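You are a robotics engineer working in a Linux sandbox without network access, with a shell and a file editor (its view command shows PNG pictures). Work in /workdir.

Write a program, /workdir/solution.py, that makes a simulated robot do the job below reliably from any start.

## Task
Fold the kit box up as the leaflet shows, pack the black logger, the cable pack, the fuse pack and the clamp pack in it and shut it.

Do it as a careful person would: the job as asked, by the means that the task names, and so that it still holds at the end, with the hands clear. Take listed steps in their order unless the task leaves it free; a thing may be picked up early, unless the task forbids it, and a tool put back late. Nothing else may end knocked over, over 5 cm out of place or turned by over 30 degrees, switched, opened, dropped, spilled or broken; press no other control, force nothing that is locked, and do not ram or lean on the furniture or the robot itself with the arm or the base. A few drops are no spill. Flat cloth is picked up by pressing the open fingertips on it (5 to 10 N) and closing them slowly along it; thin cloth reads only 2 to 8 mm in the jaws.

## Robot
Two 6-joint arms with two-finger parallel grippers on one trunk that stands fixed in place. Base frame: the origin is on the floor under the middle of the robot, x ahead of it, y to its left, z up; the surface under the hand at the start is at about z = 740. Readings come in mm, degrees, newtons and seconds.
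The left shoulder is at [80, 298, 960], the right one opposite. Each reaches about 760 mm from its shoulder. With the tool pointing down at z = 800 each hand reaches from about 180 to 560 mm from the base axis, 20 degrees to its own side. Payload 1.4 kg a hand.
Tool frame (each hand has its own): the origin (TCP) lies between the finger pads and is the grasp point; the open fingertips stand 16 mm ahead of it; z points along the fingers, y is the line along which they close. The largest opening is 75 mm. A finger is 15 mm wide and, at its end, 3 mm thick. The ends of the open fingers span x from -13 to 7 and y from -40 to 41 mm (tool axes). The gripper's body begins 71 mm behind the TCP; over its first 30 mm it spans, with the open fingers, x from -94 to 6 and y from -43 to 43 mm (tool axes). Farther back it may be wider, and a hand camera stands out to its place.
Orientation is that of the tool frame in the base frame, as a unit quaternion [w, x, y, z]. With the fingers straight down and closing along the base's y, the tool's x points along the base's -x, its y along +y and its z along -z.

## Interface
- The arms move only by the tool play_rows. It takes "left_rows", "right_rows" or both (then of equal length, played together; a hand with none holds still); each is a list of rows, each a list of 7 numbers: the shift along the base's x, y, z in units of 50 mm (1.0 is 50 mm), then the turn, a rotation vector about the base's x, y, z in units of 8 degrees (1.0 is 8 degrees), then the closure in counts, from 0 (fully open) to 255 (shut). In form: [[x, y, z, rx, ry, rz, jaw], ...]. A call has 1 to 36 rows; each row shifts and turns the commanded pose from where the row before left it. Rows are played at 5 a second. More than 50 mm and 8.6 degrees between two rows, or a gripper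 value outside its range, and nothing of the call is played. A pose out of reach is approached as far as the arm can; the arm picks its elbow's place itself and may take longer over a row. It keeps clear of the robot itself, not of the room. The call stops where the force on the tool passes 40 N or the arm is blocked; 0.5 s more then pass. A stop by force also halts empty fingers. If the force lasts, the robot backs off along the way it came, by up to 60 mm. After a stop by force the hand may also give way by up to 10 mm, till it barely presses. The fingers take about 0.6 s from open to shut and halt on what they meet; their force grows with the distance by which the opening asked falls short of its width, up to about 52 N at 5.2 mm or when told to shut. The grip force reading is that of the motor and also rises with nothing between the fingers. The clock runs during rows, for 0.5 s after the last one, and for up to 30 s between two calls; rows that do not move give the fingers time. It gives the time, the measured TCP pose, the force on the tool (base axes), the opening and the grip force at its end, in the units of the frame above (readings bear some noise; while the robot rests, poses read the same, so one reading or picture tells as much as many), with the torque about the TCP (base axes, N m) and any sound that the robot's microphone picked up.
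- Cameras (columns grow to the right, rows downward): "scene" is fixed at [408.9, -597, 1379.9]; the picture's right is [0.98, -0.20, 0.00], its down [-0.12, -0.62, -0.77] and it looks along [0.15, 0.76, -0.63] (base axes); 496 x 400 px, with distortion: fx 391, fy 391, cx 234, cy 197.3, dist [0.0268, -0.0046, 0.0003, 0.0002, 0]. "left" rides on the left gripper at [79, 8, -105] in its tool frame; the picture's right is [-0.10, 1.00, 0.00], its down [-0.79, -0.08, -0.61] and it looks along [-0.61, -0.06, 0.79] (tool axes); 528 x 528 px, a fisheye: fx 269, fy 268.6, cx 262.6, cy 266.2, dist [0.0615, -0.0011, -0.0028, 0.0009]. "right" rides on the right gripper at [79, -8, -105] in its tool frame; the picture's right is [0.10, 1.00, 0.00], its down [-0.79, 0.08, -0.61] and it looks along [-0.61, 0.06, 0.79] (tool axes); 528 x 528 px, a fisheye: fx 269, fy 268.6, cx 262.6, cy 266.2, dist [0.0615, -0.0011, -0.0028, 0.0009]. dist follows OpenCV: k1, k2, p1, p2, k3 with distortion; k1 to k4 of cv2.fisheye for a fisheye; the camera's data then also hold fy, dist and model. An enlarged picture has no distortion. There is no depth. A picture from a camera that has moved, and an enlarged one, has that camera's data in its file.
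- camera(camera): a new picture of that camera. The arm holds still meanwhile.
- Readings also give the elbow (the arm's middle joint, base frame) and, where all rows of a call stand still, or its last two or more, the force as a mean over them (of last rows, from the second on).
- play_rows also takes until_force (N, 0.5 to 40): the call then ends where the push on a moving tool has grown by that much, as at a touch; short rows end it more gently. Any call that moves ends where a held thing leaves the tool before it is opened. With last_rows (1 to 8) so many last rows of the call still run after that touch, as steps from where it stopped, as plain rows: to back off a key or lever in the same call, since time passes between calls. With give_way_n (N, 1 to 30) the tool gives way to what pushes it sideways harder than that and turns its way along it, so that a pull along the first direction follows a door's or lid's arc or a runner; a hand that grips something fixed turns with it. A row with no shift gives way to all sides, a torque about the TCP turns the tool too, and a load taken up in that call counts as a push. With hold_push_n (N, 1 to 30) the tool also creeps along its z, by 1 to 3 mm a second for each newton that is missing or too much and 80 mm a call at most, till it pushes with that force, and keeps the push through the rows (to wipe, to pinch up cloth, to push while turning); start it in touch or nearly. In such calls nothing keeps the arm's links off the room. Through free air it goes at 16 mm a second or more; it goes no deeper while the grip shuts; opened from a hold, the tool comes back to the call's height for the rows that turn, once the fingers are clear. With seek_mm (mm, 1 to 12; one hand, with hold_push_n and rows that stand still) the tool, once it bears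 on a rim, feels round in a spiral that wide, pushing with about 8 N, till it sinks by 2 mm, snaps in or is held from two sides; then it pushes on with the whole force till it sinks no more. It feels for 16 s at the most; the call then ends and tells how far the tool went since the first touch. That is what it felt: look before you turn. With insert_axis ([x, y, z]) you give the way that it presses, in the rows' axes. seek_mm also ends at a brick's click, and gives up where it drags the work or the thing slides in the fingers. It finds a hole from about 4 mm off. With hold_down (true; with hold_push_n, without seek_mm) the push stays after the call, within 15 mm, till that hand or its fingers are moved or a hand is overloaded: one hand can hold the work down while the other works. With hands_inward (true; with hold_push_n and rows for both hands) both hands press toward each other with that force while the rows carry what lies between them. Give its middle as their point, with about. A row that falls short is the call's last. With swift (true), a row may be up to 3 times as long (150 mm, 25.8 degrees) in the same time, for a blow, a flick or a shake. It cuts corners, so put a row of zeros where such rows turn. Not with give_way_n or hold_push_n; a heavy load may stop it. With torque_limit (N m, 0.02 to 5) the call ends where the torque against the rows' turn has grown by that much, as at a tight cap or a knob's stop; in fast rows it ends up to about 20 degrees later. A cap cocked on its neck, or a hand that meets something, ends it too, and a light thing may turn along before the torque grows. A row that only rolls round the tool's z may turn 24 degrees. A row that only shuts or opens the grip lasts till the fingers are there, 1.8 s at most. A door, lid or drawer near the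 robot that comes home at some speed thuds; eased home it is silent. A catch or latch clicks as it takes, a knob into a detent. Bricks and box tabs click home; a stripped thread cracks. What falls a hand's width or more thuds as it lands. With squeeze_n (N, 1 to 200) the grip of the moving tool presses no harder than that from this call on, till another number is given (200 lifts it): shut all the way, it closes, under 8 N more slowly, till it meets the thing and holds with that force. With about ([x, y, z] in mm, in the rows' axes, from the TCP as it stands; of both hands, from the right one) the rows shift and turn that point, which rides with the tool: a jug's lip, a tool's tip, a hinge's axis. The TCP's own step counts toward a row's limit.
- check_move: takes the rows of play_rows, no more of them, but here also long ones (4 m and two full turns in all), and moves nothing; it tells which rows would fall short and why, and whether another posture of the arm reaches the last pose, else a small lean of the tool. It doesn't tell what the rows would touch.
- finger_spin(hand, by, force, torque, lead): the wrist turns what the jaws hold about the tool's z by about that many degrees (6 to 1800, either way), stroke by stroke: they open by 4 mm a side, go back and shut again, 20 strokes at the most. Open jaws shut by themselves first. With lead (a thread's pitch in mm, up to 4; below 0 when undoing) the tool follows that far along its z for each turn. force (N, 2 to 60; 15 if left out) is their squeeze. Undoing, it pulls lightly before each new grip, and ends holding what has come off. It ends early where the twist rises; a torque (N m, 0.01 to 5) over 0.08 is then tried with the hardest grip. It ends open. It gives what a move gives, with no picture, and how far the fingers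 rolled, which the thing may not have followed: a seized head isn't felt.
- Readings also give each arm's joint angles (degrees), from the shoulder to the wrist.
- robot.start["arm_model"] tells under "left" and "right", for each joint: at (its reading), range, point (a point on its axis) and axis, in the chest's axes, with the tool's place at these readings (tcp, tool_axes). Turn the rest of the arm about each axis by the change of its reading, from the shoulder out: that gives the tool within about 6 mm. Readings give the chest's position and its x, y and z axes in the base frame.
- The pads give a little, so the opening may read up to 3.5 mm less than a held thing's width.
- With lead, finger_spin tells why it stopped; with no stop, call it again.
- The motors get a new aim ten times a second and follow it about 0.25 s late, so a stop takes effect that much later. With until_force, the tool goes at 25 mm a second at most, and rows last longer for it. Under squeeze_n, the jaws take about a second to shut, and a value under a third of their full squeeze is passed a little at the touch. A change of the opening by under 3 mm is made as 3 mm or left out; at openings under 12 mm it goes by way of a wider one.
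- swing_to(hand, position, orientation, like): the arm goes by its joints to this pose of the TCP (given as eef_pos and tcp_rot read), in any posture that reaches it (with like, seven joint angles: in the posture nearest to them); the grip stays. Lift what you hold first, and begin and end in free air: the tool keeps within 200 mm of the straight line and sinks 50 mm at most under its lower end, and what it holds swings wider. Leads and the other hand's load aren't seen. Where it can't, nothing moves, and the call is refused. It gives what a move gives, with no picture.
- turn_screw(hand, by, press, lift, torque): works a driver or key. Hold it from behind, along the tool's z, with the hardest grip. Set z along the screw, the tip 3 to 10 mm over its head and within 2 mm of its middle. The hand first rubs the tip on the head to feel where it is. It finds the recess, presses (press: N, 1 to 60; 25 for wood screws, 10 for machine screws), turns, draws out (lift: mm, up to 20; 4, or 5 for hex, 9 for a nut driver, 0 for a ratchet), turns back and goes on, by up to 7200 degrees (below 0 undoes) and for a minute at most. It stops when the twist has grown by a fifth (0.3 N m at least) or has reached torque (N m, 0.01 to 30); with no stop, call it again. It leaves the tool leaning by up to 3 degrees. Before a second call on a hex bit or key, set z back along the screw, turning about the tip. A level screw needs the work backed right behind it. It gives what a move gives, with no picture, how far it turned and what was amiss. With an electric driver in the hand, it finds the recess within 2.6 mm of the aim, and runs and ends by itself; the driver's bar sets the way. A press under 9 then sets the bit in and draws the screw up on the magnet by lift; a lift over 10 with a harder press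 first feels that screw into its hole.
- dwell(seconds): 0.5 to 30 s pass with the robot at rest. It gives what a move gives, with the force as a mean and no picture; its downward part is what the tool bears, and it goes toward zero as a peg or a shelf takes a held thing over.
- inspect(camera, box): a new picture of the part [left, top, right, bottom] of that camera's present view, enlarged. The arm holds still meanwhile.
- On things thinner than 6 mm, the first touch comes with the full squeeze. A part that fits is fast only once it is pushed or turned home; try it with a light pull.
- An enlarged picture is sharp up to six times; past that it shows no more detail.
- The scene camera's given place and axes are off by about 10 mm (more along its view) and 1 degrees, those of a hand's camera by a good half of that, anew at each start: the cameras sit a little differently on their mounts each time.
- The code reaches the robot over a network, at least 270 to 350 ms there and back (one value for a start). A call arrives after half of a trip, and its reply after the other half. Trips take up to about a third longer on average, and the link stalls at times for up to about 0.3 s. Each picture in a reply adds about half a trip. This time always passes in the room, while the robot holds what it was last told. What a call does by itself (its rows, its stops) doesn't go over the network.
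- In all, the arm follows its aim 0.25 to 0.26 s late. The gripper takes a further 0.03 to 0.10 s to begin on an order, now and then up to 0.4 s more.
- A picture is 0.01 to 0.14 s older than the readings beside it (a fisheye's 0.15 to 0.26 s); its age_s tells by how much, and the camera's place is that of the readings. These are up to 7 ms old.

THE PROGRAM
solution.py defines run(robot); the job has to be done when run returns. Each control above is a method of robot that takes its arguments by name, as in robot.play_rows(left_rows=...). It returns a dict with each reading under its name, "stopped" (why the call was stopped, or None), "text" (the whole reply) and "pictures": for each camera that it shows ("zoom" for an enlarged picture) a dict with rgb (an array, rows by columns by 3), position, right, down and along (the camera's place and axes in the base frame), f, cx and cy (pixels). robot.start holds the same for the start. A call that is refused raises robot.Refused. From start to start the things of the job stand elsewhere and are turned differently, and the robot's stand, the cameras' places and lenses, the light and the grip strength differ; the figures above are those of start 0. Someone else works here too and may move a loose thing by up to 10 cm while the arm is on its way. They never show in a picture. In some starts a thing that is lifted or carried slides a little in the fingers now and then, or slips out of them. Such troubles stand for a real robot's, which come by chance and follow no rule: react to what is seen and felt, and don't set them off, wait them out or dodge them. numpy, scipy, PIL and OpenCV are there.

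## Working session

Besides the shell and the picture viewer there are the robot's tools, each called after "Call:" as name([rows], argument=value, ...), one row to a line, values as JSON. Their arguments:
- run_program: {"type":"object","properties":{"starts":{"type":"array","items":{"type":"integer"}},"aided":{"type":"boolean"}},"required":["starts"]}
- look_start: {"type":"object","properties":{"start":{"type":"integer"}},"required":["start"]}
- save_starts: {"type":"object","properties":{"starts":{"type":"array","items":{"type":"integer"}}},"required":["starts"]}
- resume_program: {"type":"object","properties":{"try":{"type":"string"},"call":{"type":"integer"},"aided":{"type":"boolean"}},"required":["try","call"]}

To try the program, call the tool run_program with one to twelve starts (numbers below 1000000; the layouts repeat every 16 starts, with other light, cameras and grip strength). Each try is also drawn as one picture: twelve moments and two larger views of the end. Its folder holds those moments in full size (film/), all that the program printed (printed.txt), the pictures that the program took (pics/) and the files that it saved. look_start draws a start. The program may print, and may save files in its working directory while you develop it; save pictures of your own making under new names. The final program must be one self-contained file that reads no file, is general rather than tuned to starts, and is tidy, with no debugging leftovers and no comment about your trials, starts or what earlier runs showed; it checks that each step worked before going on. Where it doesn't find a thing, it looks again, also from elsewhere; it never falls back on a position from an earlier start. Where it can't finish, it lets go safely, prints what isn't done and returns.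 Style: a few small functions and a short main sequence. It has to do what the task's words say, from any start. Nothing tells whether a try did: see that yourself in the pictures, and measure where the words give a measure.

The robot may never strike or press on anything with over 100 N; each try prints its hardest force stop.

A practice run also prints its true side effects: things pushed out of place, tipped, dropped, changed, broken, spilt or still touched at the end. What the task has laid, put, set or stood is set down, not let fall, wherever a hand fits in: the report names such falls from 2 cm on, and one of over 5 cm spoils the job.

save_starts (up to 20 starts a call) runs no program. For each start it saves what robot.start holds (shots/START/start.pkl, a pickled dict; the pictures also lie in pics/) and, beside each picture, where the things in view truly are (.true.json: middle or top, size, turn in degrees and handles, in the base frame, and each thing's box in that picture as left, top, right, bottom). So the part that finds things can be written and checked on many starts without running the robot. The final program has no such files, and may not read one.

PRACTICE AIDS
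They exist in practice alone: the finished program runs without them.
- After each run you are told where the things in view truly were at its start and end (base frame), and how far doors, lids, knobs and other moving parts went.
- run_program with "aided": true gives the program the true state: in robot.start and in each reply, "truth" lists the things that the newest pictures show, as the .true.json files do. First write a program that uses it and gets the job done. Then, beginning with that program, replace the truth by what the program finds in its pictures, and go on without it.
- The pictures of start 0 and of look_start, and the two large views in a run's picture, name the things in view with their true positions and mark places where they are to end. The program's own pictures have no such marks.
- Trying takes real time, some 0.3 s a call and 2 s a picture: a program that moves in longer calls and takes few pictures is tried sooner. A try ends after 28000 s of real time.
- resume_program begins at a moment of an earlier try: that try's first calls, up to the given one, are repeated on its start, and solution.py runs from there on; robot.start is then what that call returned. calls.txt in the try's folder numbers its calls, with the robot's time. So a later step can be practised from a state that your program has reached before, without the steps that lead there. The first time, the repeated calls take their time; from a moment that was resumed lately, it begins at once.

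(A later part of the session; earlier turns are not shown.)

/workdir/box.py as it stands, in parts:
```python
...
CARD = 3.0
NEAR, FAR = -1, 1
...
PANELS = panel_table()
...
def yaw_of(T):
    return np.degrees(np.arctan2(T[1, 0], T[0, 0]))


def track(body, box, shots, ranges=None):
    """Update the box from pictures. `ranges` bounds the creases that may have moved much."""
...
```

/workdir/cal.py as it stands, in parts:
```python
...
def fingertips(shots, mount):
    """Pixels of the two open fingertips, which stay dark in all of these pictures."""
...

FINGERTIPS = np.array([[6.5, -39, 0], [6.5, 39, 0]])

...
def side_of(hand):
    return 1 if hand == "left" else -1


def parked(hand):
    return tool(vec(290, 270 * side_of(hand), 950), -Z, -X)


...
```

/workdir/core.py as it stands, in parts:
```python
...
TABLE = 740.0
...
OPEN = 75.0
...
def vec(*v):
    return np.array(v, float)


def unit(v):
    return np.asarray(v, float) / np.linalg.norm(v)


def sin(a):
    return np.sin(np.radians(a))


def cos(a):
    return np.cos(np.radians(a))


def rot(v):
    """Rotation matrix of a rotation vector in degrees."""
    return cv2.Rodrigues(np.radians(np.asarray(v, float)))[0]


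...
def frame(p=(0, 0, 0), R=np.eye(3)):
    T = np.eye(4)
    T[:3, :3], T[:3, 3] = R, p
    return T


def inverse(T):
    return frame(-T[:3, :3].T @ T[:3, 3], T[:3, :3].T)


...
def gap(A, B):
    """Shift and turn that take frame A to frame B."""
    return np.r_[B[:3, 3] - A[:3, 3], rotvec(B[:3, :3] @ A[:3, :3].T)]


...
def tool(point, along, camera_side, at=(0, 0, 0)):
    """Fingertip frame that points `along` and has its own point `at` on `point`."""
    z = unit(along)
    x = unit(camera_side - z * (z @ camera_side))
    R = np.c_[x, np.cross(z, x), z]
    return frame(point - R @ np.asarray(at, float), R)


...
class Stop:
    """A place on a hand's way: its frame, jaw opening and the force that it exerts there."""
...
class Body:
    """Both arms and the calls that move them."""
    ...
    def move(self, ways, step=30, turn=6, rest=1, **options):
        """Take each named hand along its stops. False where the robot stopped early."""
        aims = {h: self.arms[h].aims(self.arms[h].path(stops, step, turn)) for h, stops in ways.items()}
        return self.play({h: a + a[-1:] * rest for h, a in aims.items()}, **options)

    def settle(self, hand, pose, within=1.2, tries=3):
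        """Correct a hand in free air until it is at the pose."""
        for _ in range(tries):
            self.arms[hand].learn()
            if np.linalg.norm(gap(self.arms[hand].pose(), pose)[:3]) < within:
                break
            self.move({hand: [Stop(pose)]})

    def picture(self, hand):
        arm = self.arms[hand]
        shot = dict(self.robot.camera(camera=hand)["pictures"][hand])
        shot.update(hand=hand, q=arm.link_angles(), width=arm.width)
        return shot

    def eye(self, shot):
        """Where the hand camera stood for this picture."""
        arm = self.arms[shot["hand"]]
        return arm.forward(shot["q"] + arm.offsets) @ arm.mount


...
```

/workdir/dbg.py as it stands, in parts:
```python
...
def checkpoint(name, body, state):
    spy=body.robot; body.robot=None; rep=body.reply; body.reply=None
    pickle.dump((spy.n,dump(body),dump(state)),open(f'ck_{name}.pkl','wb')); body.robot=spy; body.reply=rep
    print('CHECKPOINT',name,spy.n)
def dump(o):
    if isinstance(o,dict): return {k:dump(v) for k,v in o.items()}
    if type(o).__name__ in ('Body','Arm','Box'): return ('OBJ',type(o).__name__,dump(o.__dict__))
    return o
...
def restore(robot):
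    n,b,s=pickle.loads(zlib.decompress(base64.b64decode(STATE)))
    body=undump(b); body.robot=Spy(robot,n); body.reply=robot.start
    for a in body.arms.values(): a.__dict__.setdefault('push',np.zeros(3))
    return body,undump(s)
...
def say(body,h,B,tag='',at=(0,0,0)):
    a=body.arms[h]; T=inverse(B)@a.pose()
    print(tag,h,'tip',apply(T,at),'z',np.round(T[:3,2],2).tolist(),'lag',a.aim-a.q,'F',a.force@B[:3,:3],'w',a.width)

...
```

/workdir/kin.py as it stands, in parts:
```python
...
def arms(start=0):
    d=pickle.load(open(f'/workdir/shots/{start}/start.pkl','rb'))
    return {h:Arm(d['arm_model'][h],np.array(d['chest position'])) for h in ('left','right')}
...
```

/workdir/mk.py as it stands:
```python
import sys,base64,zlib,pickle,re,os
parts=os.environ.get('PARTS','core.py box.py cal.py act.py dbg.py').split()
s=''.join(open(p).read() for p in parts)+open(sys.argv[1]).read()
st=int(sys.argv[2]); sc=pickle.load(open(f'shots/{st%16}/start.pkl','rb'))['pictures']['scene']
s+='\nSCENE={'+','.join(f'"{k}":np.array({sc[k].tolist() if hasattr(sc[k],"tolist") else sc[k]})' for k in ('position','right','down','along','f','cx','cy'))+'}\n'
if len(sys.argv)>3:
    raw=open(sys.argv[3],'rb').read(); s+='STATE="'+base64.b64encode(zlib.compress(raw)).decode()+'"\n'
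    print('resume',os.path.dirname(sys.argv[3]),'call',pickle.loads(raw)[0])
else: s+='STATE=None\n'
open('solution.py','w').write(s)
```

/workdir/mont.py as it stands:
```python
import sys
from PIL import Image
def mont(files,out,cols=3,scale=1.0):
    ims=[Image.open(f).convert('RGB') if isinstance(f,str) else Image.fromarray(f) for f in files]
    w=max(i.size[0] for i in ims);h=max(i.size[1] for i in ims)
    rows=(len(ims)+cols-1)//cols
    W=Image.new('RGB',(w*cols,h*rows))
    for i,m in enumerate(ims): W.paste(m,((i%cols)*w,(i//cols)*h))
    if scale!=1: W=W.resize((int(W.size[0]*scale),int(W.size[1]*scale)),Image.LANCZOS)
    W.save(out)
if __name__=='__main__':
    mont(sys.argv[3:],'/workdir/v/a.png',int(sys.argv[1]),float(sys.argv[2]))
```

Call:
run_program(starts=[13,0,3,4], aided=true)

```text
start 13: the program ran to its end; ended at 58 s after 27 calls; force stops 0; side effects: none; picture: runs/022_start13/film.png
truly, at the start (base frame, mm): kit box middle [443.0, 120.0, 741.0], turned -173.0 degrees; black logger middle [343.0, -296.0, 749.0], turned 59.0 degrees; kit box inside top [443.0, 119.0, 743.0], turned -173.0 degrees; cable pack middle [537.0, -328.0, 749.0], turned 2.0 degrees; fuse pack middle [352.0, 429.0, 748.0], turned 20.0 degrees; clamp pack middle [482.0, 400.0, 749.0], turned -171.0 degrees; kit box right front ear middle [315.0, 218.0, 741.0], turned to -0.0 degrees (shut 90.0, open 0.0); kit box right side middle [328.0, 107.0, 741.0], turned to 0.0 degrees (shut 90.0, open 0.0); kit box right back ear middle [341.0, -3.0, 741.0], turned to 0.0 degrees (shut 90.0, open 0.0); kit box right lid wing middle [364.0, -111.0, 741.0], turned to 0.0 degrees (shut 90.0, open 0.0); kit box front wall middle [430.0, 231.0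, 741.0], turned to -0.0 degrees (shut 90.0, open 0.0); kit box wall top middle [427.0, 258.0, 741.0], turned to -0.0 degrees (shut 90.0, open 0.0); kit box inner wall middle [423.0, 286.0, 741.0], turned to -0.0 degrees (shut 90.0, open 0.0); kit box back wall middle [456.0, 10.0, 741.0], turned to -0.0 degrees (shut 90.0, open 0.0); kit box lid middle [468.0, -96.0, 741.0], turned to 0.0 degrees (shut 90.0, open 0.0); kit box lid flap middle [480.0, -196.0, 741.0], turned to 0.0 degrees (shut 90.0, open 0.0)
truly, at the end (base frame, mm): kit box middle [443.0, 120.0, 741.0], turned -173.0 degrees; black logger middle [343.0, -296.0, 749.0], turned 59.0 degrees; kit box inside top [443.0, 119.0, 743.0], turned -173.0 degrees; cable pack middle [537.0, -328.0, 749.0], turned 2.0 degrees; fuse pack middle [352.0, 429.0, 748.0], turned 20.0 degrees; clamp pack middle [482.0, 400.0, 749.0], turned -171.0 degrees; kit box right front ear middle [315.0, 218.0, 741.0], turned to -0.0 degrees (shut 90.0, open 0.0); kit box inner wall middle [423.0, 286.0, 741.0], turned to -0.0 degrees (shut 90.0, open 0.0); kit box wall top middle [427.0, 258.0, 741.0], turned to -0.0 degrees (shut 90.0, open 0.0); kit box front wall middle [430.0, 231.0, 741.0], turned to -0.0 degrees (shut 90.0, open 0.0); kit box right lid wing middle [364.0, -111.0, 741.0], turned to 0.0 degrees (shut 90.0, open 0.0); kit box right side middle [328.0, 107.0, 741.0], turned to 0.0 degrees (shut 90.0, open 0.0); kit box lid flap middle [480.0, -196.0, 741.0], turned to 0.0 degrees (shut 90.0, open 0.0); kit box lid middle [468.0, -96.0, 741.0], turned to 0.0 degrees (shut 90.0, open 0.0); kit box left front ear middle [545.0, 245.0, 741.0], turned to -0.0 degrees (shut 90.0, open 0.0); kit box right back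 ear middle [341.0, -3.0, 741.0], turned to 0.0 degrees (shut 90.0, open 0.0)
truly, parts that move: kit box right front ear turns from 90 (shut) to 0 (open) degrees: -0 at the start, -0 to -0 on the way, -0 at the end; kit box right side turns from 90 (shut) to 0 (open) degrees: 0 at the start, 0 to 0 on the way, 0 at the end; kit box right back ear turns from 90 (shut) to 0 (open) degrees: 0 at the start, 0 to 0 on the way, 0 at the end; kit box right lid wing turns from 90 (shut) to 0 (open) degrees: 0 at the start, 0 to 0 on the way, 0 at the end; kit box front wall turns from 90 (shut) to 0 (open) degrees: -0 at the start, -0 to -0 on the way, -0 at the end; kit box wall top turns from 90 (shut) to 0 (open) degrees: -0 at the start, -0 to -0 on the way, -0 at the end; kit box inner wall turns from 90 (shut) to 0 (open) degrees: -0 at the start, -0 to -0 on the way, -0 at the end; kit box back wall turns from 90 (shut) to 0 (open) degrees: -0 at the start, -0 to -0 on the way, -0 at the end
[198, 199, 151, 167, 149, 98, 158, 119, 129, 185, 183, 78, 177, 157] [ 0.9 -0.2 -0.9  0.3  1.1  0.3 -1.4  0.1] [1.2 0.9 0.6 1.2 0.9 1.3] [array([ 0. , -0.4,  0.5,  1.2,  2.9,  1.4]), array([ 0.6,  0.1, -0.3,  0.1, -0. , -3. ])]
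[439.9 125.8 740.1] 7.472438222390909
[27]  ([443.0, 120.0, 741.0], -173.0, 0) {}
CHECKPOINT cal 27

start 0: the program ran to its end; ended at 59 s after 27 calls; force stops 0; side effects: none; picture: runs/022_start0/film.png
truly, at the start (base frame, mm): kit box middle [523.0, 170.0, 741.0], turned -173.0 degrees; black logger middle [376.0, -225.0, 749.0], turned -36.0 degrees; kit box inside top [524.0, 168.0, 743.0], turned -173.0 degrees; cable pack middle [596.0, -217.0, 749.0], turned 20.0 degrees; fuse pack middle [368.0, 373.0, 748.0], turned 26.0 degrees; clamp pack middle [637.0, 454.0, 749.0], turned 5.0 degrees; kit box right lid wing middle [444.0, -61.0, 741.0], turned to 0.0 degrees (shut 90.0, open 0.0); kit box right back ear middle [421.0, 47.0, 741.0], turned to 0.0 degrees (shut 90.0, open 0.0); kit box right front ear middle [395.0, 268.0, 741.0], turned to -0.0 degrees (shut 90.0, open 0.0); kit box lid middle [549.0, -46.0, 741.0], turned to 0.0 degrees (shut 90.0, open 0.0); kit box right side middle [408.0, 157.0, 741.0], turned to 0.0 degrees (shut 90.0, open 0.0); kit box lid flap middle [560.0, -147.0, 741.0], turned to 0.0 degrees (shut 90.0, open 0.0); kit box back wall middle [536.0, 60.0, 741.0], turned to -0.0 degrees (shut 90.0, open 0.0); kit box wall top middle [507.0, 308.0, 741.0], turned to -0.0 degrees (shut 90.0, open 0.0); kit box front wall middle [511.0, 281.0, 741.0], turned to -0.0 degrees (shut 90.0, open 0.0); kit box inner wall middle [504.0, 336.0, 741.0], turned to -0.0 degrees (shut 90.0, open 0.0)
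truly, at the end (base frame, mm): kit box middle [523.0, 170.0, 741.0], turned -173.0 degrees; black logger middle [376.0, -225.0, 749.0], turned -36.0 degrees; kit box inside top [524.0, 168.0, 743.0], turned -173.0 degrees; cable pack middle [596.0, -217.0, 749.0], turned 20.0 degrees; fuse pack middle [368.0, 373.0, 748.0], turned 26.0 degrees; clamp pack middle [637.0, 454.0, 749.0], turned 5.0 degrees; kit box right front ear middle [395.0, 268.0, 741.0], turned to -0.0 degrees (shut 90.0, open 0.0); kit box right side middle [408.0, 157.0, 741.0], turned to 0.0 degrees (shut 90.0, open 0.0); kit box wall top middle [507.0, 308.0, 741.0], turned to -0.0 degrees (shut 90.0, open 0.0); kit box front wall middle [511.0, 281.0, 741.0], turned to -0.0 degrees (shut 90.0, open 0.0); kit box inner wall middle [504.0, 336.0, 741.0], turned to -0.0 degrees (shut 90.0, open 0.0); kit box right lid wing middle [444.0, -61.0, 741.0], turned to 0.0 degrees (shut 90.0, open 0.0); kit box right back ear middle [421.0, 47.0, 741.0], turned to 0.0 degrees (shut 90.0, open 0.0); folded blue t-shirt middle [507.0, -486.0, 769.0], turned -89.0 degrees; kit box lid flap middle [560.0, -147.0, 741.0], turned to 0.0 degrees (shut 90.0, open 0.0); folded blue t-shirt middle [524.0, -481.0, 749.0], turned -91.0 degrees
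truly, parts that move: kit box right lid wing turns from 90 (shut) to 0 (open) degrees: 0 at the start, 0 to 0 on the way, 0 at the end; kit box right back ear turns from 90 (shut) to 0 (open) degrees: 0 at the start, 0 to 0 on the way, 0 at the end; kit box right front ear turns from 90 (shut) to 0 (open) degrees: -0 at the start, -0 to -0 on the way, -0 at the end; kit box lid turns from 90 (shut) to 0 (open) degrees: 0 at the start, 0 to 0 on the way, 0 at the end; kit box right side turns from 90 (shut) to 0 (open) degrees: 0 at the start, 0 to 0 on the way, 0 at the end; kit box lid flap turns from 90 (shut) to 0 (open) degrees: 0 at the start, 0 to 0 on the way, 0 at the end; kit box back wall turns from 90 (shut) to 0 (open) degrees: -0 at the start, -0 to -0 on the way, -0 at the end; kit box wall top turns from 90 (shut) to 0 (open) degrees: -0 at the start, -0 to -0 on the way, -0 at the end
[199, 213, 170, 176, 148, 140, 96, 109, 90, 224, 225, 80, 123, 176] [ 1.7  0.3 -1.3 -0.1  1.3  0.3 -1.7  0. ] [1.  0.7 0.5 0.9 0.7 1.1] [array([ 0.1,  0.1, -0. ,  2.8,  1.1, -1.6]), array([ 0.6, -0.1,  0.3,  1.7,  1.3,  0.6])]
[514.4 172.9 740.1] 6.937202819610387
[27]  ([523.0, 170.0, 741.0], -173.0, 0) {}
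CHECKPOINT cal 27

start 3: the program ran to its end; ended at 58 s after 27 calls; force stops 0; side effects: none; picture: runs/022_start3/film.png
truly, at the start (base frame, mm): kit box middle [416.0, 49.0, 741.0], turned 132.0 degrees; black logger middle [327.0, -356.0, 749.0], turned 165.0 degrees; kit box inside top [415.0, 48.0, 743.0], turned 132.0 degrees; cable pack middle [573.0, -333.0, 749.0], turned 0.0 degrees; fuse pack middle [496.0, 299.0, 748.0], turned 165.0 degrees; clamp pack middle [359.0, 284.0, 749.0], turned 56.0 degrees; kit box right side middle [338.0, 136.0, 741.0], turned to 0.0 degrees (shut 90.0, open 0.0); kit box right back ear middle [256.0, 61.0, 741.0], turned to 0.0 degrees (shut 90.0, open 0.0); kit box left lid wing middle [323.0, -177.0, 741.0], turned to 0.0 degrees (shut 90.0, open 0.0); kit box lid middle [255.0, -96.0, 741.0], turned to -0.0 degrees (shut 90.0, open 0.0); kit box right front ear middle [422.0, 211.0, 741.0], turned to -0.0 degrees (shut 90.0, open 0.0); kit box lid flap middle [179.0, -164.0, 741.0], turned to 0.0 degrees (shut 90.0, open 0.0); kit box left back ear middle [412.0, -111.0, 741.0], turned to 0.0 degrees (shut 90.0, open 0.0); kit box back wall middle [334.0, -25.0, 741.0], turned to -0.0 degrees (shut 90.0, open 0.0); kit box front wall middle [499.0, 124.0, 741.0], turned to -0.0 degrees (shut 90.0, open 0.0); kit box right lid wing middle [181.0, -20.0, 741.0], turned to 0.0 degrees (shut 90.0, open 0.0)
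truly, at the end (base frame, mm): kit box middle [416.0, 49.0, 741.0], turned 132.0 degrees; black logger middle [327.0, -356.0, 749.0], turned 165.0 degrees; kit box inside top [415.0, 48.0, 743.0], turned 132.0 degrees; cable pack middle [573.0, -333.0, 749.0], turned 0.0 degrees; fuse pack middle [496.0, 299.0, 748.0], turned 165.0 degrees; clamp pack middle [359.0, 284.0, 749.0], turned 56.0 degrees; kit box left lid wing middle [323.0, -177.0, 741.0], turned to 0.0 degrees (shut 90.0, open 0.0); kit box right side middle [338.0, 136.0, 741.0], turned to 0.0 degrees (shut 90.0, open 0.0); kit box right front ear middle [422.0, 211.0, 741.0], turned to -0.0 degrees (shut 90.0, open 0.0); kit box lid flap middle [179.0, -164.0, 741.0], turned to 0.0 degrees (shut 90.0, open 0.0); kit box lid middle [255.0, -96.0, 741.0], turned to -0.0 degrees (shut 90.0, open 0.0); kit box left back ear middle [412.0, -111.0, 741.0], turned to 0.0 degrees (shut 90.0, open 0.0); kit box right back ear middle [256.0, 61.0, 741.0], turned to 0.0 degrees (shut 90.0, open 0.0); kit box back wall middle [334.0, -25.0, 741.0], turned to -0.0 degrees (shut 90.0, open 0.0); kit box front wall middle [499.0, 124.0, 741.0], turned to -0.0 degrees (shut 90.0, open 0.0); kit box wall top middle [520.0, 143.0, 741.0], turned to -0.0 degrees (shut 90.0, open 0.0)
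truly, parts that move: kit box right side turns from 90 (shut) to 0 (open) degrees: 0 at the start, 0 to 0 on the way, 0 at the end; kit box right back ear turns from 90 (shut) to 0 (open) degrees: 0 at the start, 0 to 0 on the way, 0 at the end; kit box left lid wing turns from 90 (shut) to 0 (open) degrees: 0 at the start, 0 to 0 on the way, 0 at the end; kit box lid turns from 90 (shut) to 0 (open) degrees: -0 at the start, -0 to -0 on the way, -0 at the end; kit box right front ear turns from 90 (shut) to 0 (open) degrees: -0 at the start, -0 to -0 on the way, -0 at the end; kit box lid flap turns from 90 (shut) to 0 (open) degrees: 0 at the start, 0 to 0 on the way, 0 at the end; kit box left back ear turns from 90 (shut) to 0 (open) degrees: 0 at the start, 0 to 0 on the way, 0 at the end; kit box back wall turns from 90 (shut) to 0 (open) degrees: -0 at the start, -0 to -0 on the way, -0 at the end
[195, 181, 135, 125, 136, 85, 197, 155, 127, 147, 166, 65, 175, 168] [ 1.2 -0.  -1.2  0.2  1.1  0.2 -1.7  0. ] [1.  0.9 0.6 1.1 0.8 1.4] [array([ 0.4, -1. ,  0.8, -1.9,  0.9,  2.2]), array([-1. , -0.5,  0.4, -0.3, -1.3,  0.5])]
[419.4  47.7 739.9] -48.52635008509513
[27]  ([416.0, 49.0, 741.0], 132.0, 0) {}
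CHECKPOINT cal 27

start 4: the program ran to its end; ended at 59 s after 27 calls; force stops 0; side effects: none; picture: runs/022_start4/film.png
truly, at the start (base frame, mm): kit box middle [344.0, 240.0, 741.0], turned -164.0 degrees; black logger middle [242.0, -141.0, 749.0], turned -90.0 degrees; kit box inside top [345.0, 239.0, 743.0], turned -164.0 degrees; cable pack middle [452.0, -201.0, 749.0], turned -13.0 degrees; fuse pack middle [381.0, 515.0, 748.0], turned -39.0 degrees; clamp pack middle [204.0, 436.0, 749.0], turned 12.0 degrees; kit box right lid wing middle [302.0, -1.0, 741.0], turned to 0.0 degrees (shut 90.0, open 0.0); kit box inner wall middle [299.0, 401.0, 741.0], turned to -0.0 degrees (shut 90.0, open 0.0); kit box right back ear middle [263.0, 102.0, 741.0], turned to 0.0 degrees (shut 90.0, open 0.0); kit box wall top middle [306.0, 374.0, 741.0], turned to -0.0 degrees (shut 90.0, open 0.0); kit box front wall middle [314.0, 348.0, 741.0], turned to -0.0 degrees (shut 90.0, open 0.0); kit box left front ear middle [425.0, 380.0, 741.0], turned to -0.0 degrees (shut 90.0, open 0.0); kit box lid middle [404.0, 31.0, 741.0], turned to 0.0 degrees (shut 90.0, open 0.0); kit box back wall middle [375.0, 133.0, 741.0], turned to -0.0 degrees (shut 90.0, open 0.0); kit box right front ear middle [202.0, 317.0, 741.0], turned to -0.0 degrees (shut 90.0, open 0.0); kit box right side middle [233.0, 209.0, 741.0], turned to 0.0 degrees (shut 90.0, open 0.0)
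truly, at the end (base frame, mm): kit box middle [344.0, 240.0, 741.0], turned -164.0 degrees; black logger middle [242.0, -141.0, 749.0], turned -90.0 degrees; kit box inside top [345.0, 239.0, 743.0], turned -164.0 degrees; cable pack middle [452.0, -201.0, 749.0], turned -13.0 degrees; fuse pack middle [381.0, 515.0, 748.0], turned -39.0 degrees; clamp pack middle [204.0, 436.0, 749.0], turned 12.0 degrees; kit box front wall middle [314.0, 348.0, 741.0], turned to -0.0 degrees (shut 90.0, open 0.0); kit box right side middle [233.0, 209.0, 741.0], turned to 0.0 degrees (shut 90.0, open 0.0); kit box right front ear middle [202.0, 317.0, 741.0], turned to -0.0 degrees (shut 90.0, open 0.0); kit box wall top middle [306.0, 374.0, 741.0], turned to -0.0 degrees (shut 90.0, open 0.0); kit box inner wall middle [299.0, 401.0, 741.0], turned to -0.0 degrees (shut 90.0, open 0.0); folded blue t-shirt middle [357.0, -436.0, 769.0], turned -89.0 degrees; kit box back wall middle [375.0, 133.0, 741.0], turned to -0.0 degrees (shut 90.0, open 0.0); folded blue t-shirt middle [374.0, -431.0, 749.0], turned -91.0 degrees; kit box left side middle [456.0, 272.0, 741.0], turned to 0.0 degrees (shut 90.0, open 0.0); kit box right back ear middle [263.0, 102.0, 741.0], turned to 0.0 degrees (shut 90.0, open 0.0)
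truly, parts that move: kit box right lid wing turns from 90 (shut) to 0 (open) degrees: 0 at the start, 0 to 0 on the way, 0 at the end; kit box inner wall turns from 90 (shut) to 0 (open) degrees: -0 at the start, -0 to -0 on the way, -0 at the end; kit box right back ear turns from 90 (shut) to 0 (open) degrees: 0 at the start, 0 to 0 on the way, 0 at the end; kit box wall top turns from 90 (shut) to 0 (open) degrees: -0 at the start, -0 to -0 on the way, -0 at the end; kit box front wall turns from 90 (shut) to 0 (open) degrees: -0 at the start, -0 to -0 on the way, -0 at the end; kit box left front ear turns from 90 (shut) to 0 (open) degrees: -0 at the start, -0 to -0 on the way, -0 at the end; kit box lid turns from 90 (shut) to 0 (open) degrees: 0 at the start, 0 to 0 on the way, 0 at the end; kit box back wall turns from 90 (shut) to 0 (open) degrees: -0 at the start, -0 to -0 on the way, -0 at the end
[178, 217, 208, 106, 116, 102, 151, 112, 93, 134, 185, 34, 168, 204] [ 0.9 -0.3 -0.7  0.2  1.   0.1 -0.9  0.1] [0.9 0.8 0.5 0.9 1.1 1.5] [array([-1.1,  0.1, -0.2,  1.1,  0.5,  0.2]), array([ 0.9,  0.8, -1.4, -0.1,  1. , -4.9])]
[342.1 245.4 739. ] 17.03543488475541
[27]  ([344.0, 240.0, 741.0], -164.0, 0) {}
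CHECKPOINT cal 27
```

```bash
cd /workdir && sed -i 's/\[\[6.5, -39, 0\], \[6.5, 39, 0\]\]/[[6.5, -39.6, 0], [6.5, 39.6, 0]]/' cal.py && cat > act.py <<'E'


# ---------------------------------------------------------------- handling

CLEAR = 110.0


def raised(T, height):
    return frame(Z * height) @ T


def at_height(T, height):
    return raised(T, max(0, TABLE + height - T[2, 3]))


def placed(box, point, along, camera_side, at=(0, 0, 0)):
    """Fingertip frame given in the box's axes."""
    return box.pose @ tool(vec(*point), vec(*along), vec(*camera_side), at)


def way_to(body, hand, pose, jaw=None, height=CLEAR):
    """Stops that lead up, across and down to a pose."""
    now = body.arms[hand].pose()
    return [Stop(at_height(now, height)), Stop(at_height(pose, height), jaw, free=True), Stop(pose)]


def go(body, hand, pose, jaw=None, height=CLEAR):
    body.move({hand: way_to(body, hand, pose, jaw, height)}, step=40, turn=8)
    body.settle(hand, pose)


def park(body, *hands):
    body.move({h: way_to(body, h, parked(h), OPEN) for h in hands}, step=45, turn=8)


def look(body, box, hand, ranges=None, over=(10, 0)):
    """Take the hand over the box and update the box from its picture."""
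    body.move({hand: way_to(body, hand, placed(box, (*over, 140), -Z, -X), OPEN)}, step=45, turn=8, rest=2)
    return track(body, box, [body.picture(hand)], ranges)


def press(body, hand, pose, force, jaw):
    """Set the fingertips down at a pose and leave them pressing there."""
    go(body, hand, raised(pose, 8), jaw)
    body.move({hand: [Stop(pose), Stop(pose, push=-Z * force)]}, step=4, rest=2)


def lift_off(body, hand, height=60):
    T = body.arms[hand].pose()
    body.move({hand: [Stop(T), Stop(raised(T, height))]})


def drag(body, box, goal, hand, y=0):
    """Slide the blank to a new place under two fingertips."""
    start = placed(box, (0, y, CARD + 1), (0.2, 0, -1), -X)
    end = goal @ inverse(box.pose) @ start
    press(body, hand, start, 10, OPEN)
    way = unit(end[:3, 3] - start[:3, 3] + 1e-6)
    body.move({hand: [Stop(end, push=-Z * 10 + way * 3)]}, step=10, turn=3, rest=2)
    lift_off(body, hand)
    box.pose = goal


def pinch_pose(box, point, out, camera_side, width, lean):
    """One fingertip on `point`, the other `width` farther out, the hand leaning in by `lean`."""
    along, across = -Z * cos(lean) + out * sin(lean), out * cos(lean) + Z * sin(lean)
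    return placed(box, point + across * width / 2, along, camera_side)


def pinch_up(body, box, hand, crease, along, camera_side, lean):
    """Start a fold: one finger presses the card inside the crease while the other lifts the edge."""
    _, out, inside, outline = PANELS[crease]
    arm, length = body.arms[hand], max(np.array(outline) @ out[:2]) - inside
    point = out * inside + (X + Y - abs(out)) * along + Z * CARD

    def pose(back, width, angle):
        return pinch_pose(box, point - out * back, out, camera_side, width, angle)

    width = length + 14
    go(body, hand, raised(pose(8, width, -5), 10), width)
    body.move({hand: [Stop(pose(8, width, -5)), Stop(pose(8, width, -3), push=-Z * 28)]}, step=4, rest=2)
    body.move({hand: [Stop(pose(8, width - 3, -3), 0, -Z * 28)]}, rest=5, squeeze_n=15)
    for angle, squeeze in ((10, 15), (20, 20), (lean, 22)):
        body.move({hand: [Stop(pose(1.5, arm.width, angle), 0, -Z * 28)]}, turn=3, squeeze_n=squeeze)
    held = arm.width
    body.move({hand: [Stop(arm.pose(), OPEN), Stop(raised(arm.pose(), 60))]})
    return held


def hold(body, box, hand, x, y, force=24):
    """Keep the blank still with a hand that leans away to its own side."""
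    s = side_of(hand)
    press(body, hand, placed(box, (x, y, CARD + 1), (0.15, -0.65 * s, -1), Y * s), force, 50)


def sweep(body, box, hand, crease, along, attitude, face, force):
    """Bend a raised panel as far as its crease goes, with shut fingers behind it."""
    _, out, inside, outline = PANELS[crease]
    length = max(np.array(outline) @ out[:2]) - inside
    hinge = out * inside + (X + Y - abs(out)) * along + Z * CARD / 2
    start = box.angles[crease]

    def stop(angle, beyond=0, push=0):
        steep = max(angle, face)
        tip = hinge + (out * cos(angle) + Z * sin(angle)) * length - (out * cos(steep) + Z * sin(steep)) * 11
        tip = tip + (out * sin(steep) - Z * cos(steep)) * (4.5 + beyond)
        return Stop(placed(box, tip, *attitude), 0, box.way(*(Z * cos(angle) - out * sin(angle))) * push)

    go(body, hand, stop(start, 9).pose, 0)
    forth = [stop(a, 0, force * min(1, (a - start) / 30)) for a in np.linspace(start, 150, 14)]
    body.move({hand: forth}, step=6, rest=3)
    body.move({hand: [stop(a) for a in (135, 120, 105, 90, 75)] + [stop(70, 5)]}, step=10, rest=0)
E
cat >> dbg.py <<'E'

TRUE={'front':'front wall','top':'wall top','inner':'inner wall','back':'back wall','lid':'lid','flap':'lid flap'}
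for _s,_n in ((-1,'right'),(1,'left')):
    for _a,_b in (('side','side'),('front ear','front ear'),('back ear','back ear'),('wing','lid wing')): TRUE[_a,_s]=_n+' '+_b
def short(c): return c if isinstance(c,str) else ''.join(w[0] for w in c[0].split())+'-+'[c[1]>0]
def show(body,box,tag=''):
    T=body.robot.truth; k=T.get('kit box'); n=body.robot.n
    t=lambda c:(lambda e:'?' if e is None else '%.0f%s'%(e['now'],'' if e['n']>=n-1 else '~'))(T.get(TRUE[c]))
    print(f'[{n}]',tag,'%.1f %.1f %.1f'%(*box.pose[:2,3],yaw_of(box.pose)),getattr(box,'fit',''),k and (k['centre'][:2],(k['yaw']+360)%360-180,k['tilt']),
          ' '.join('%s=%.0f/%s'%(short(c),box.angles[c],t(c)) for c in TRUE if abs(box.angles[c])>1 or abs(T.get(TRUE[c],{'now':0})['now'])>1))
def trues(body,tag=''):
    T=body.robot.truth; k=T.get('kit box'); n=body.robot.n
    print(f'[{n}]',tag,k and (k['centre'],(k['yaw']+360)%360-180,k['tilt']),' '.join('%s=%.0f%s'%(short(c),T[TRUE[c]]['now'],'' if T[TRUE[c]]['n']>=n-1 else '~') for c in TRUE if abs(T.get(TRUE[c],{'now':0})['now'])>1))
_picture=Body.picture
def _saving(self,hand):
    shot=_picture(self,hand)
    if isinstance(self.robot,Spy): pickle.dump((shot,self.eye(shot),dict(self.robot.truth)),open('shot_%03d.pkl'%self.robot.n,'wb'))
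    return shot
Body.picture=_saving
E
cat > e11.py <<'E'
def run(robot):
    body,box=restore(robot); L,R=body.arms['left'],body.arms['right']
    goal=frame((375,130,TABLE))
    look(body,box,'left'); show(body,box,'look')
    drag(body,box,goal,'left'); look(body,box,'left'); show(body,box,'dragged')
    for s in (FAR,NEAR):
        w=pinch_up(body,box,'left',('side',s),20,Y,45); print('held',w)
        look(body,box,'left',{('side',s):(0,60)}); show(body,box,'pinched')
    checkpoint('pinched',body,box)
    hold(body,box,'right',0,-55); say(body,'right',box.pose,'hold')
    for s in (FAR,NEAR):
        sweep(body,box,'left',('side',s),35,((0.15 if s==FAR else 0.4,-0.4,-1),Y),100 if s==FAR else 85,6); say(body,'left',box.pose)
    lift_off(body,'right'); park(body,'right')
    look(body,box,'left',{('side',s):(20,100) for s in (NEAR,FAR)}); show(body,box,'swept')
    checkpoint('sides',body,box)
E
python3 mk.py e11.py 13 runs/022_start13/ck_cal.pkl
```

```text
resume runs/022_start13 call 27
```

Call:
resume_program(try="022_start13", call=27, aided=true)

```text
start 13: the program ran to its end; ended at 187 s after 56 calls; force stops 1, the hardest at 40 N; side effects: none; picture: runs/023_start13/film.png
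truly, at the start (base frame, mm): kit box middle [443.0, 120.0, 741.0], turned -173.0 degrees; black logger middle [343.0, -296.0, 749.0], turned 59.0 degrees; kit box inside top [443.0, 119.0, 743.0], turned -173.0 degrees; cable pack middle [537.0, -328.0, 749.0], turned 2.0 degrees; fuse pack middle [352.0, 429.0, 748.0], turned 20.0 degrees; clamp pack middle [482.0, 400.0, 749.0], turned -171.0 degrees; kit box right front ear middle [315.0, 218.0, 741.0], turned to -0.0 degrees (shut 90.0, open 0.0); kit box right side middle [328.0, 107.0, 741.0], turned to 0.0 degrees (shut 90.0, open 0.0); kit box right back ear middle [341.0, -3.0, 741.0], turned to 0.0 degrees (shut 90.0, open 0.0); kit box right lid wing middle [364.0, -111.0, 741.0], turned to 0.0 degrees (shut 90.0, open 0.0); kit box front wall middle [430.0, 231.0, 741.0], turned to -0.0 degrees (shut 90.0, open 0.0); kit box wall top middle [427.0, 258.0, 741.0], turned to -0.0 degrees (shut 90.0, open 0.0); kit box inner wall middle [423.0, 286.0, 741.0], turned to -0.0 degrees (shut 90.0, open 0.0); kit box back wall middle [456.0, 10.0, 741.0], turned to -0.0 degrees (shut 90.0, open 0.0); kit box lid middle [468.0, -96.0, 741.0], turned to 0.0 degrees (shut 90.0, open 0.0); kit box lid flap middle [480.0, -196.0, 741.0], turned to 0.0 degrees (shut 90.0, open 0.0)
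truly, at the end (base frame, mm): kit box middle [392.0, 117.0, 741.0], turned -170.0 degrees; black logger middle [343.0, -296.0, 749.0], turned 59.0 degrees; kit box inside top [392.0, 115.0, 743.0], turned -170.0 degrees; cable pack middle [537.0, -328.0, 749.0], turned 2.0 degrees; fuse pack middle [352.0, 429.0, 748.0], turned 20.0 degrees; clamp pack middle [482.0, 400.0, 749.0], turned -171.0 degrees; kit box left side middle [505.0, 137.0, 749.0], turned to 18.6 degrees (shut 90.0, open 0.0); kit box left back ear middle [525.0, 28.0, 749.0], turned to 0.2 degrees (shut 90.0, open 0.0); kit box right lid wing middle [327.0, -119.0, 742.0], turned to 0.1 degrees (shut 90.0, open 0.0); kit box lid flap middle [448.0, -197.0, 741.0], turned to 0.0 degrees (shut 90.0, open 0.0); kit box left front ear middle [485.0, 248.0, 749.0], turned to 0.0 degrees (shut 90.0, open 0.0); kit box lid middle [431.0, -97.0, 741.0], turned to 0.0 degrees (shut 90.0, open 0.0); kit box back wall middle [412.0, 8.0, 741.0], turned to -0.0 degrees (shut 90.0, open 0.0); kit box front wall middle [372.0, 227.0, 742.0], turned to 0.1 degrees (shut 90.0, open 0.0); kit box left lid wing middle [535.0, -81.0, 742.0], turned to 0.1 degrees (shut 90.0, open 0.0); kit box right back ear middle [298.0, -12.0, 743.0], turned to 0.2 degrees (shut 90.0, open 0.0)
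truly, parts that move: kit box right front ear turns from 90 (shut) to 0 (open) degrees: -0 at the start, -0 to -0 on the way, 0 at the end; kit box right side turns from 90 (shut) to 0 (open) degrees: 0 at the start, 0 to 10.6 on the way, 3.3 at the end; kit box right back ear turns from 90 (shut) to 0 (open) degrees: 0 at the start, 0 to 0.2 on the way, 0.2 at the end; kit box right lid wing turns from 90 (shut) to 0 (open) degrees: 0 at the start, 0 to 0.1 on the way, 0.1 at the end; kit box front wall turns from 90 (shut) to 0 (open) degrees: -0 at the start, -0 to 0.1 on the way, 0.1 at the end; kit box wall top turns from 90 (shut) to 0 (open) degrees: -0 at the start, -0 to -0 on the way, 0 at the end; kit box inner wall turns from 90 (shut) to 0 (open) degrees: -0 at the start, -0 to -0 on the way, 0 at the end; kit box back wall turns from 90 (shut) to 0 (open) degrees: -0 at the start, -0 to 0.1 on the way, -0 at the end
INT pinched 62
TEXT 63 ['right hand out of reach, approached as far as the arm can: row 17 (row 17: the arm would meet the other arm; short by 29.0 mm and 0.0 degrees)'] []
TEXT 65 ['right hand out of reach, approached as far as the arm can: row 5 (row 5: the arm would meet the other arm; short by 4.0 mm and 0.0 degrees)'] []
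TEXT 66 ['right hand out of reach, approached as far as the arm can: row 5 (row 5: the arm would meet the other arm; short by 4.0 mm and 0.0 degrees)'] []
TEXT 67 ['right hand out of reach, approached as far as the arm can: row 27 (row 27: the arm would meet the other arm; short by 4.0 mm and 0.0 degrees)'] []
hold right tip [ 32.  -50.4 115.3] z [0.24, 0.6, -0.76] lag [ 2.  20.7 10.5  1.   3.8  0.9] F [-2.4 -6.8 10.1] w 49.1
 left tip [118.9  37.8  40.2] z [0.14, -0.36, -0.92] lag [-0.4  1.3 -2.   1.2 -1.6 -0.4] F [-3.9  1.1  1.4] w 0.0
TEXT 72 ['left hand out of reach, approached as far as the arm can: row 5 (row 5: the arm would meet the other arm; short by 6.0 mm and 0.0 degrees)'] []
TEXT 73 ['left hand out of reach, approached as far as the arm can: row 1 (row 1: the arm would meet the other arm; short by 38.0 mm and 1.0 degrees)'] []
TEXT 74 ['left hand out of reach, approached as far as the arm can: row 1 (row 1: the arm would meet the other arm; short by 41.0 mm and 1.0 degrees)'] []
TEXT 75 ['left hand out of reach, approached as far as the arm can: row 1 (row 1: the arm would meet the other arm; short by 40.0 mm and 1.0 degrees)'] []
TEXT 76 ['left hand out of reach, approached as far as the arm can: row 1 (row 1: the arm would meet the other arm; short by 46.0 mm and 1.0 degrees)'] []
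TEXT 77 ['left hand out of reach, approached as far as the arm can: row 12 (row 12: the arm would meet the other arm; short by 9.0 mm and 1.0 degrees)'] []
TEXT 79 ['left hand out of reach, approached as far as the arm can: row 1 (row 1: the arm would meet the other arm; short by 33.0 mm and 1.0 degrees)'] []
 left tip [ 47.9  16.  122.2] z [0.32, -0.34, -0.89] lag [ 22.2 -15.   44.7 -35.   13.2  17.2] F [1.3 1.9 1.2] w 0.0
TEXT 80 ['right hand out of reach, approached as far as the arm can: row 2 (row 2: the arm would meet the other arm; short by 16.0 mm and 2.0 degrees)'] []
TEXT 82 ["left hand out of reach, approached as far as the arm can: row 4 (row 4: the arm can't take that pose from this posture; short by 23.0 mm and 1.0 degrees)"] []
[83] swept 427.5 78.4 9.9 (101, 155) ([392.0, 117.0], 10.0, 0) s-=91/3~ s+=27/19
CHECKPOINT sides 83
```

```bash
cd /workdir && head -c 2500 runs/023_start13/printed.txt; ls runs/023_start13/pics; python3 mont.py 3 0.9 $(ls runs/023_start13/pics/*.png | tail -6)
```

```text
[29] look 438.5 125.1 7.3 (199, 219) ([443.0, 120.0], 7.0, 0) 
[38] dragged 405.7 130.7 8.9 (209, 251) ([410.0, 125.0], 8.0, 0) 
TEXT 47 ['stopped in row 10 (left hand): the arm was blocked (hand on something outside); the commanded pose is now the measured one'] []
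held 40.9
[50] pinched 402.1 128.6 9.6 (199, 225) ([406.0, 124.0], 9.0, 0) s+=19/20
TEXT 56 ['stopped in row 2 (left hand): the force on the tool passed its limit at 40 N (the readings are from after the stop); the commanded pose is now the measured one'] []
held 0.0
[62] pinched 401.3 128.6 9.5 (196, 220) ([403.0, 121.0], 8.0, 0) s-=1/3 s+=20/20
CHECKPOINT pinched 62
TEXT 63 ['right hand out of reach, approached as far as the arm can: row 17 (row 17: the arm would meet the other arm; short by 29.0 mm and 0.0 degrees)'] []
TEXT 65 ['right hand out of reach, approached as far as the arm can: row 5 (row 5: the arm would meet the other arm; short by 4.0 mm and 0.0 degrees)'] []
TEXT 66 ['right hand out of reach, approached as far as the arm can: row 5 (row 5: the arm would meet the other arm; short by 4.0 mm and 0.0 degrees)'] []
TEXT 67 ['right hand out of reach, approached as far as the arm can: row 27 (row 27: the arm would meet the other arm; short by 4.0 mm and 0.0 degrees)'] []
hold right tip [ 32.  -50.4 115.3] z [0.24, 0.6, -0.76] lag [ 2.  20.7 10.5  1.   3.8  0.9] F [-2.4 -6.8 10.1] w 49.1
 left tip [118.9  37.8  40.2] z [0.14, -0.36, -0.92] lag [-0.4  1.3 -2.   1.2 -1.6 -0.4] F [-3.9  1.1  1.4] w 0.0
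TEXT 72 ['left hand out of reach, approached as far as the arm can: row 5 (row 5: the arm would meet the other arm; short by 6.0 mm and 0.0 degrees)'] []
TEXT 73 ['left hand out of reach, approached as far as the arm can: row 1 (row 1: the arm would meet the other arm; short by 38.0 mm and 1.0 degrees)'] []
TEXT 74 ['left hand out of reach, approached as far as the arm can: row 1 (row 1: the arm would meet the other arm; short by 41.0 mm and 1.0 degrees)'] []
TEXT 75 ['left hand out of reach, approached as far as the arm can: row 1 (row 1: the arm would meet the other arm; short by 40.0 mm and 1.0 degrees)'] []
TEXT 76 ['left hand out of reach, approached as far as the arm can: row 1 (row 1: the arm would meet the other arm; short by 46.0 mm and 1.0 degrees)'] []
TEXT 77 ['left hand out of reach, approached as far as the arm can: row 12 (row 12: the arm would meet the other arm; short by 9.0 mm and 1.0 degrees)'] []
TEXT 79 ['left hand out of reach, approached as far as the arm can: row 1 (039_left.json
039_left.png
051_left.json
051_left.png
067_left.json
067_left.png
083_left.json
083_left.png
109_left.json
109_left.png
```

View /workdir/v/a.png

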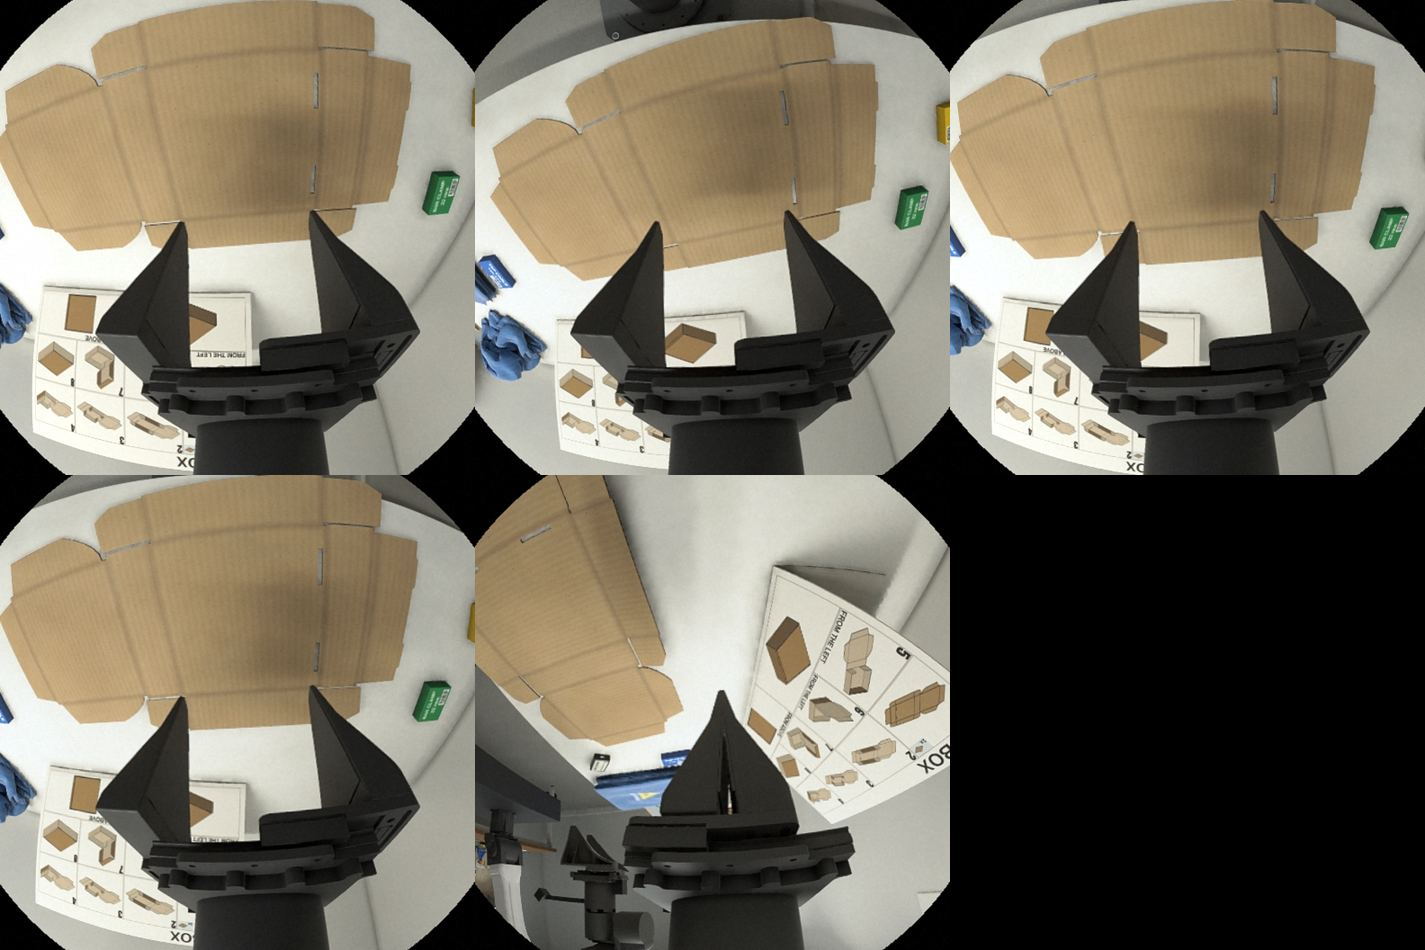

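```bash
cd /workdir && cat > e12.py <<'E'
def run(robot):
    body,box=restore(robot); L,R=body.arms['left'],body.arms['right']; W=frame(Z*TABLE)
    look(body,box,'left'); show(body,box,'look')
    for F,H,d in ((6,0,(-30,0,0)),(6,4,(-30,0,0)),(12,0,(0,30,0)),(12,6,(0,-30,0)),(10,0,(0,0,-15))):
        start = placed(box, (0, 0, CARD + 1), (0.2, 0, -1), -X)
        end=frame((d[0],d[1],0))@start; end[:3,:3]=rot(Z*d[2])@end[:3,:3]
        press(body,'left',start,F,OPEN); say(body,'left',W,'pressed')
        body.move({'left':[Stop(end,push=-Z*F+vec(d[0],d[1],0)/30*H)]},step=10,turn=3,rest=2); say(body,'left',W,'end'); print('  miss',gap(L.pose(),end))
        lift_off(body,'left'); look(body,box,'left'); show(body,box,str((F,H,d)))
E
python3 mk.py e12.py 13 runs/022_start13/ck_cal.pkl
```

```text
resume runs/022_start13 call 27
```

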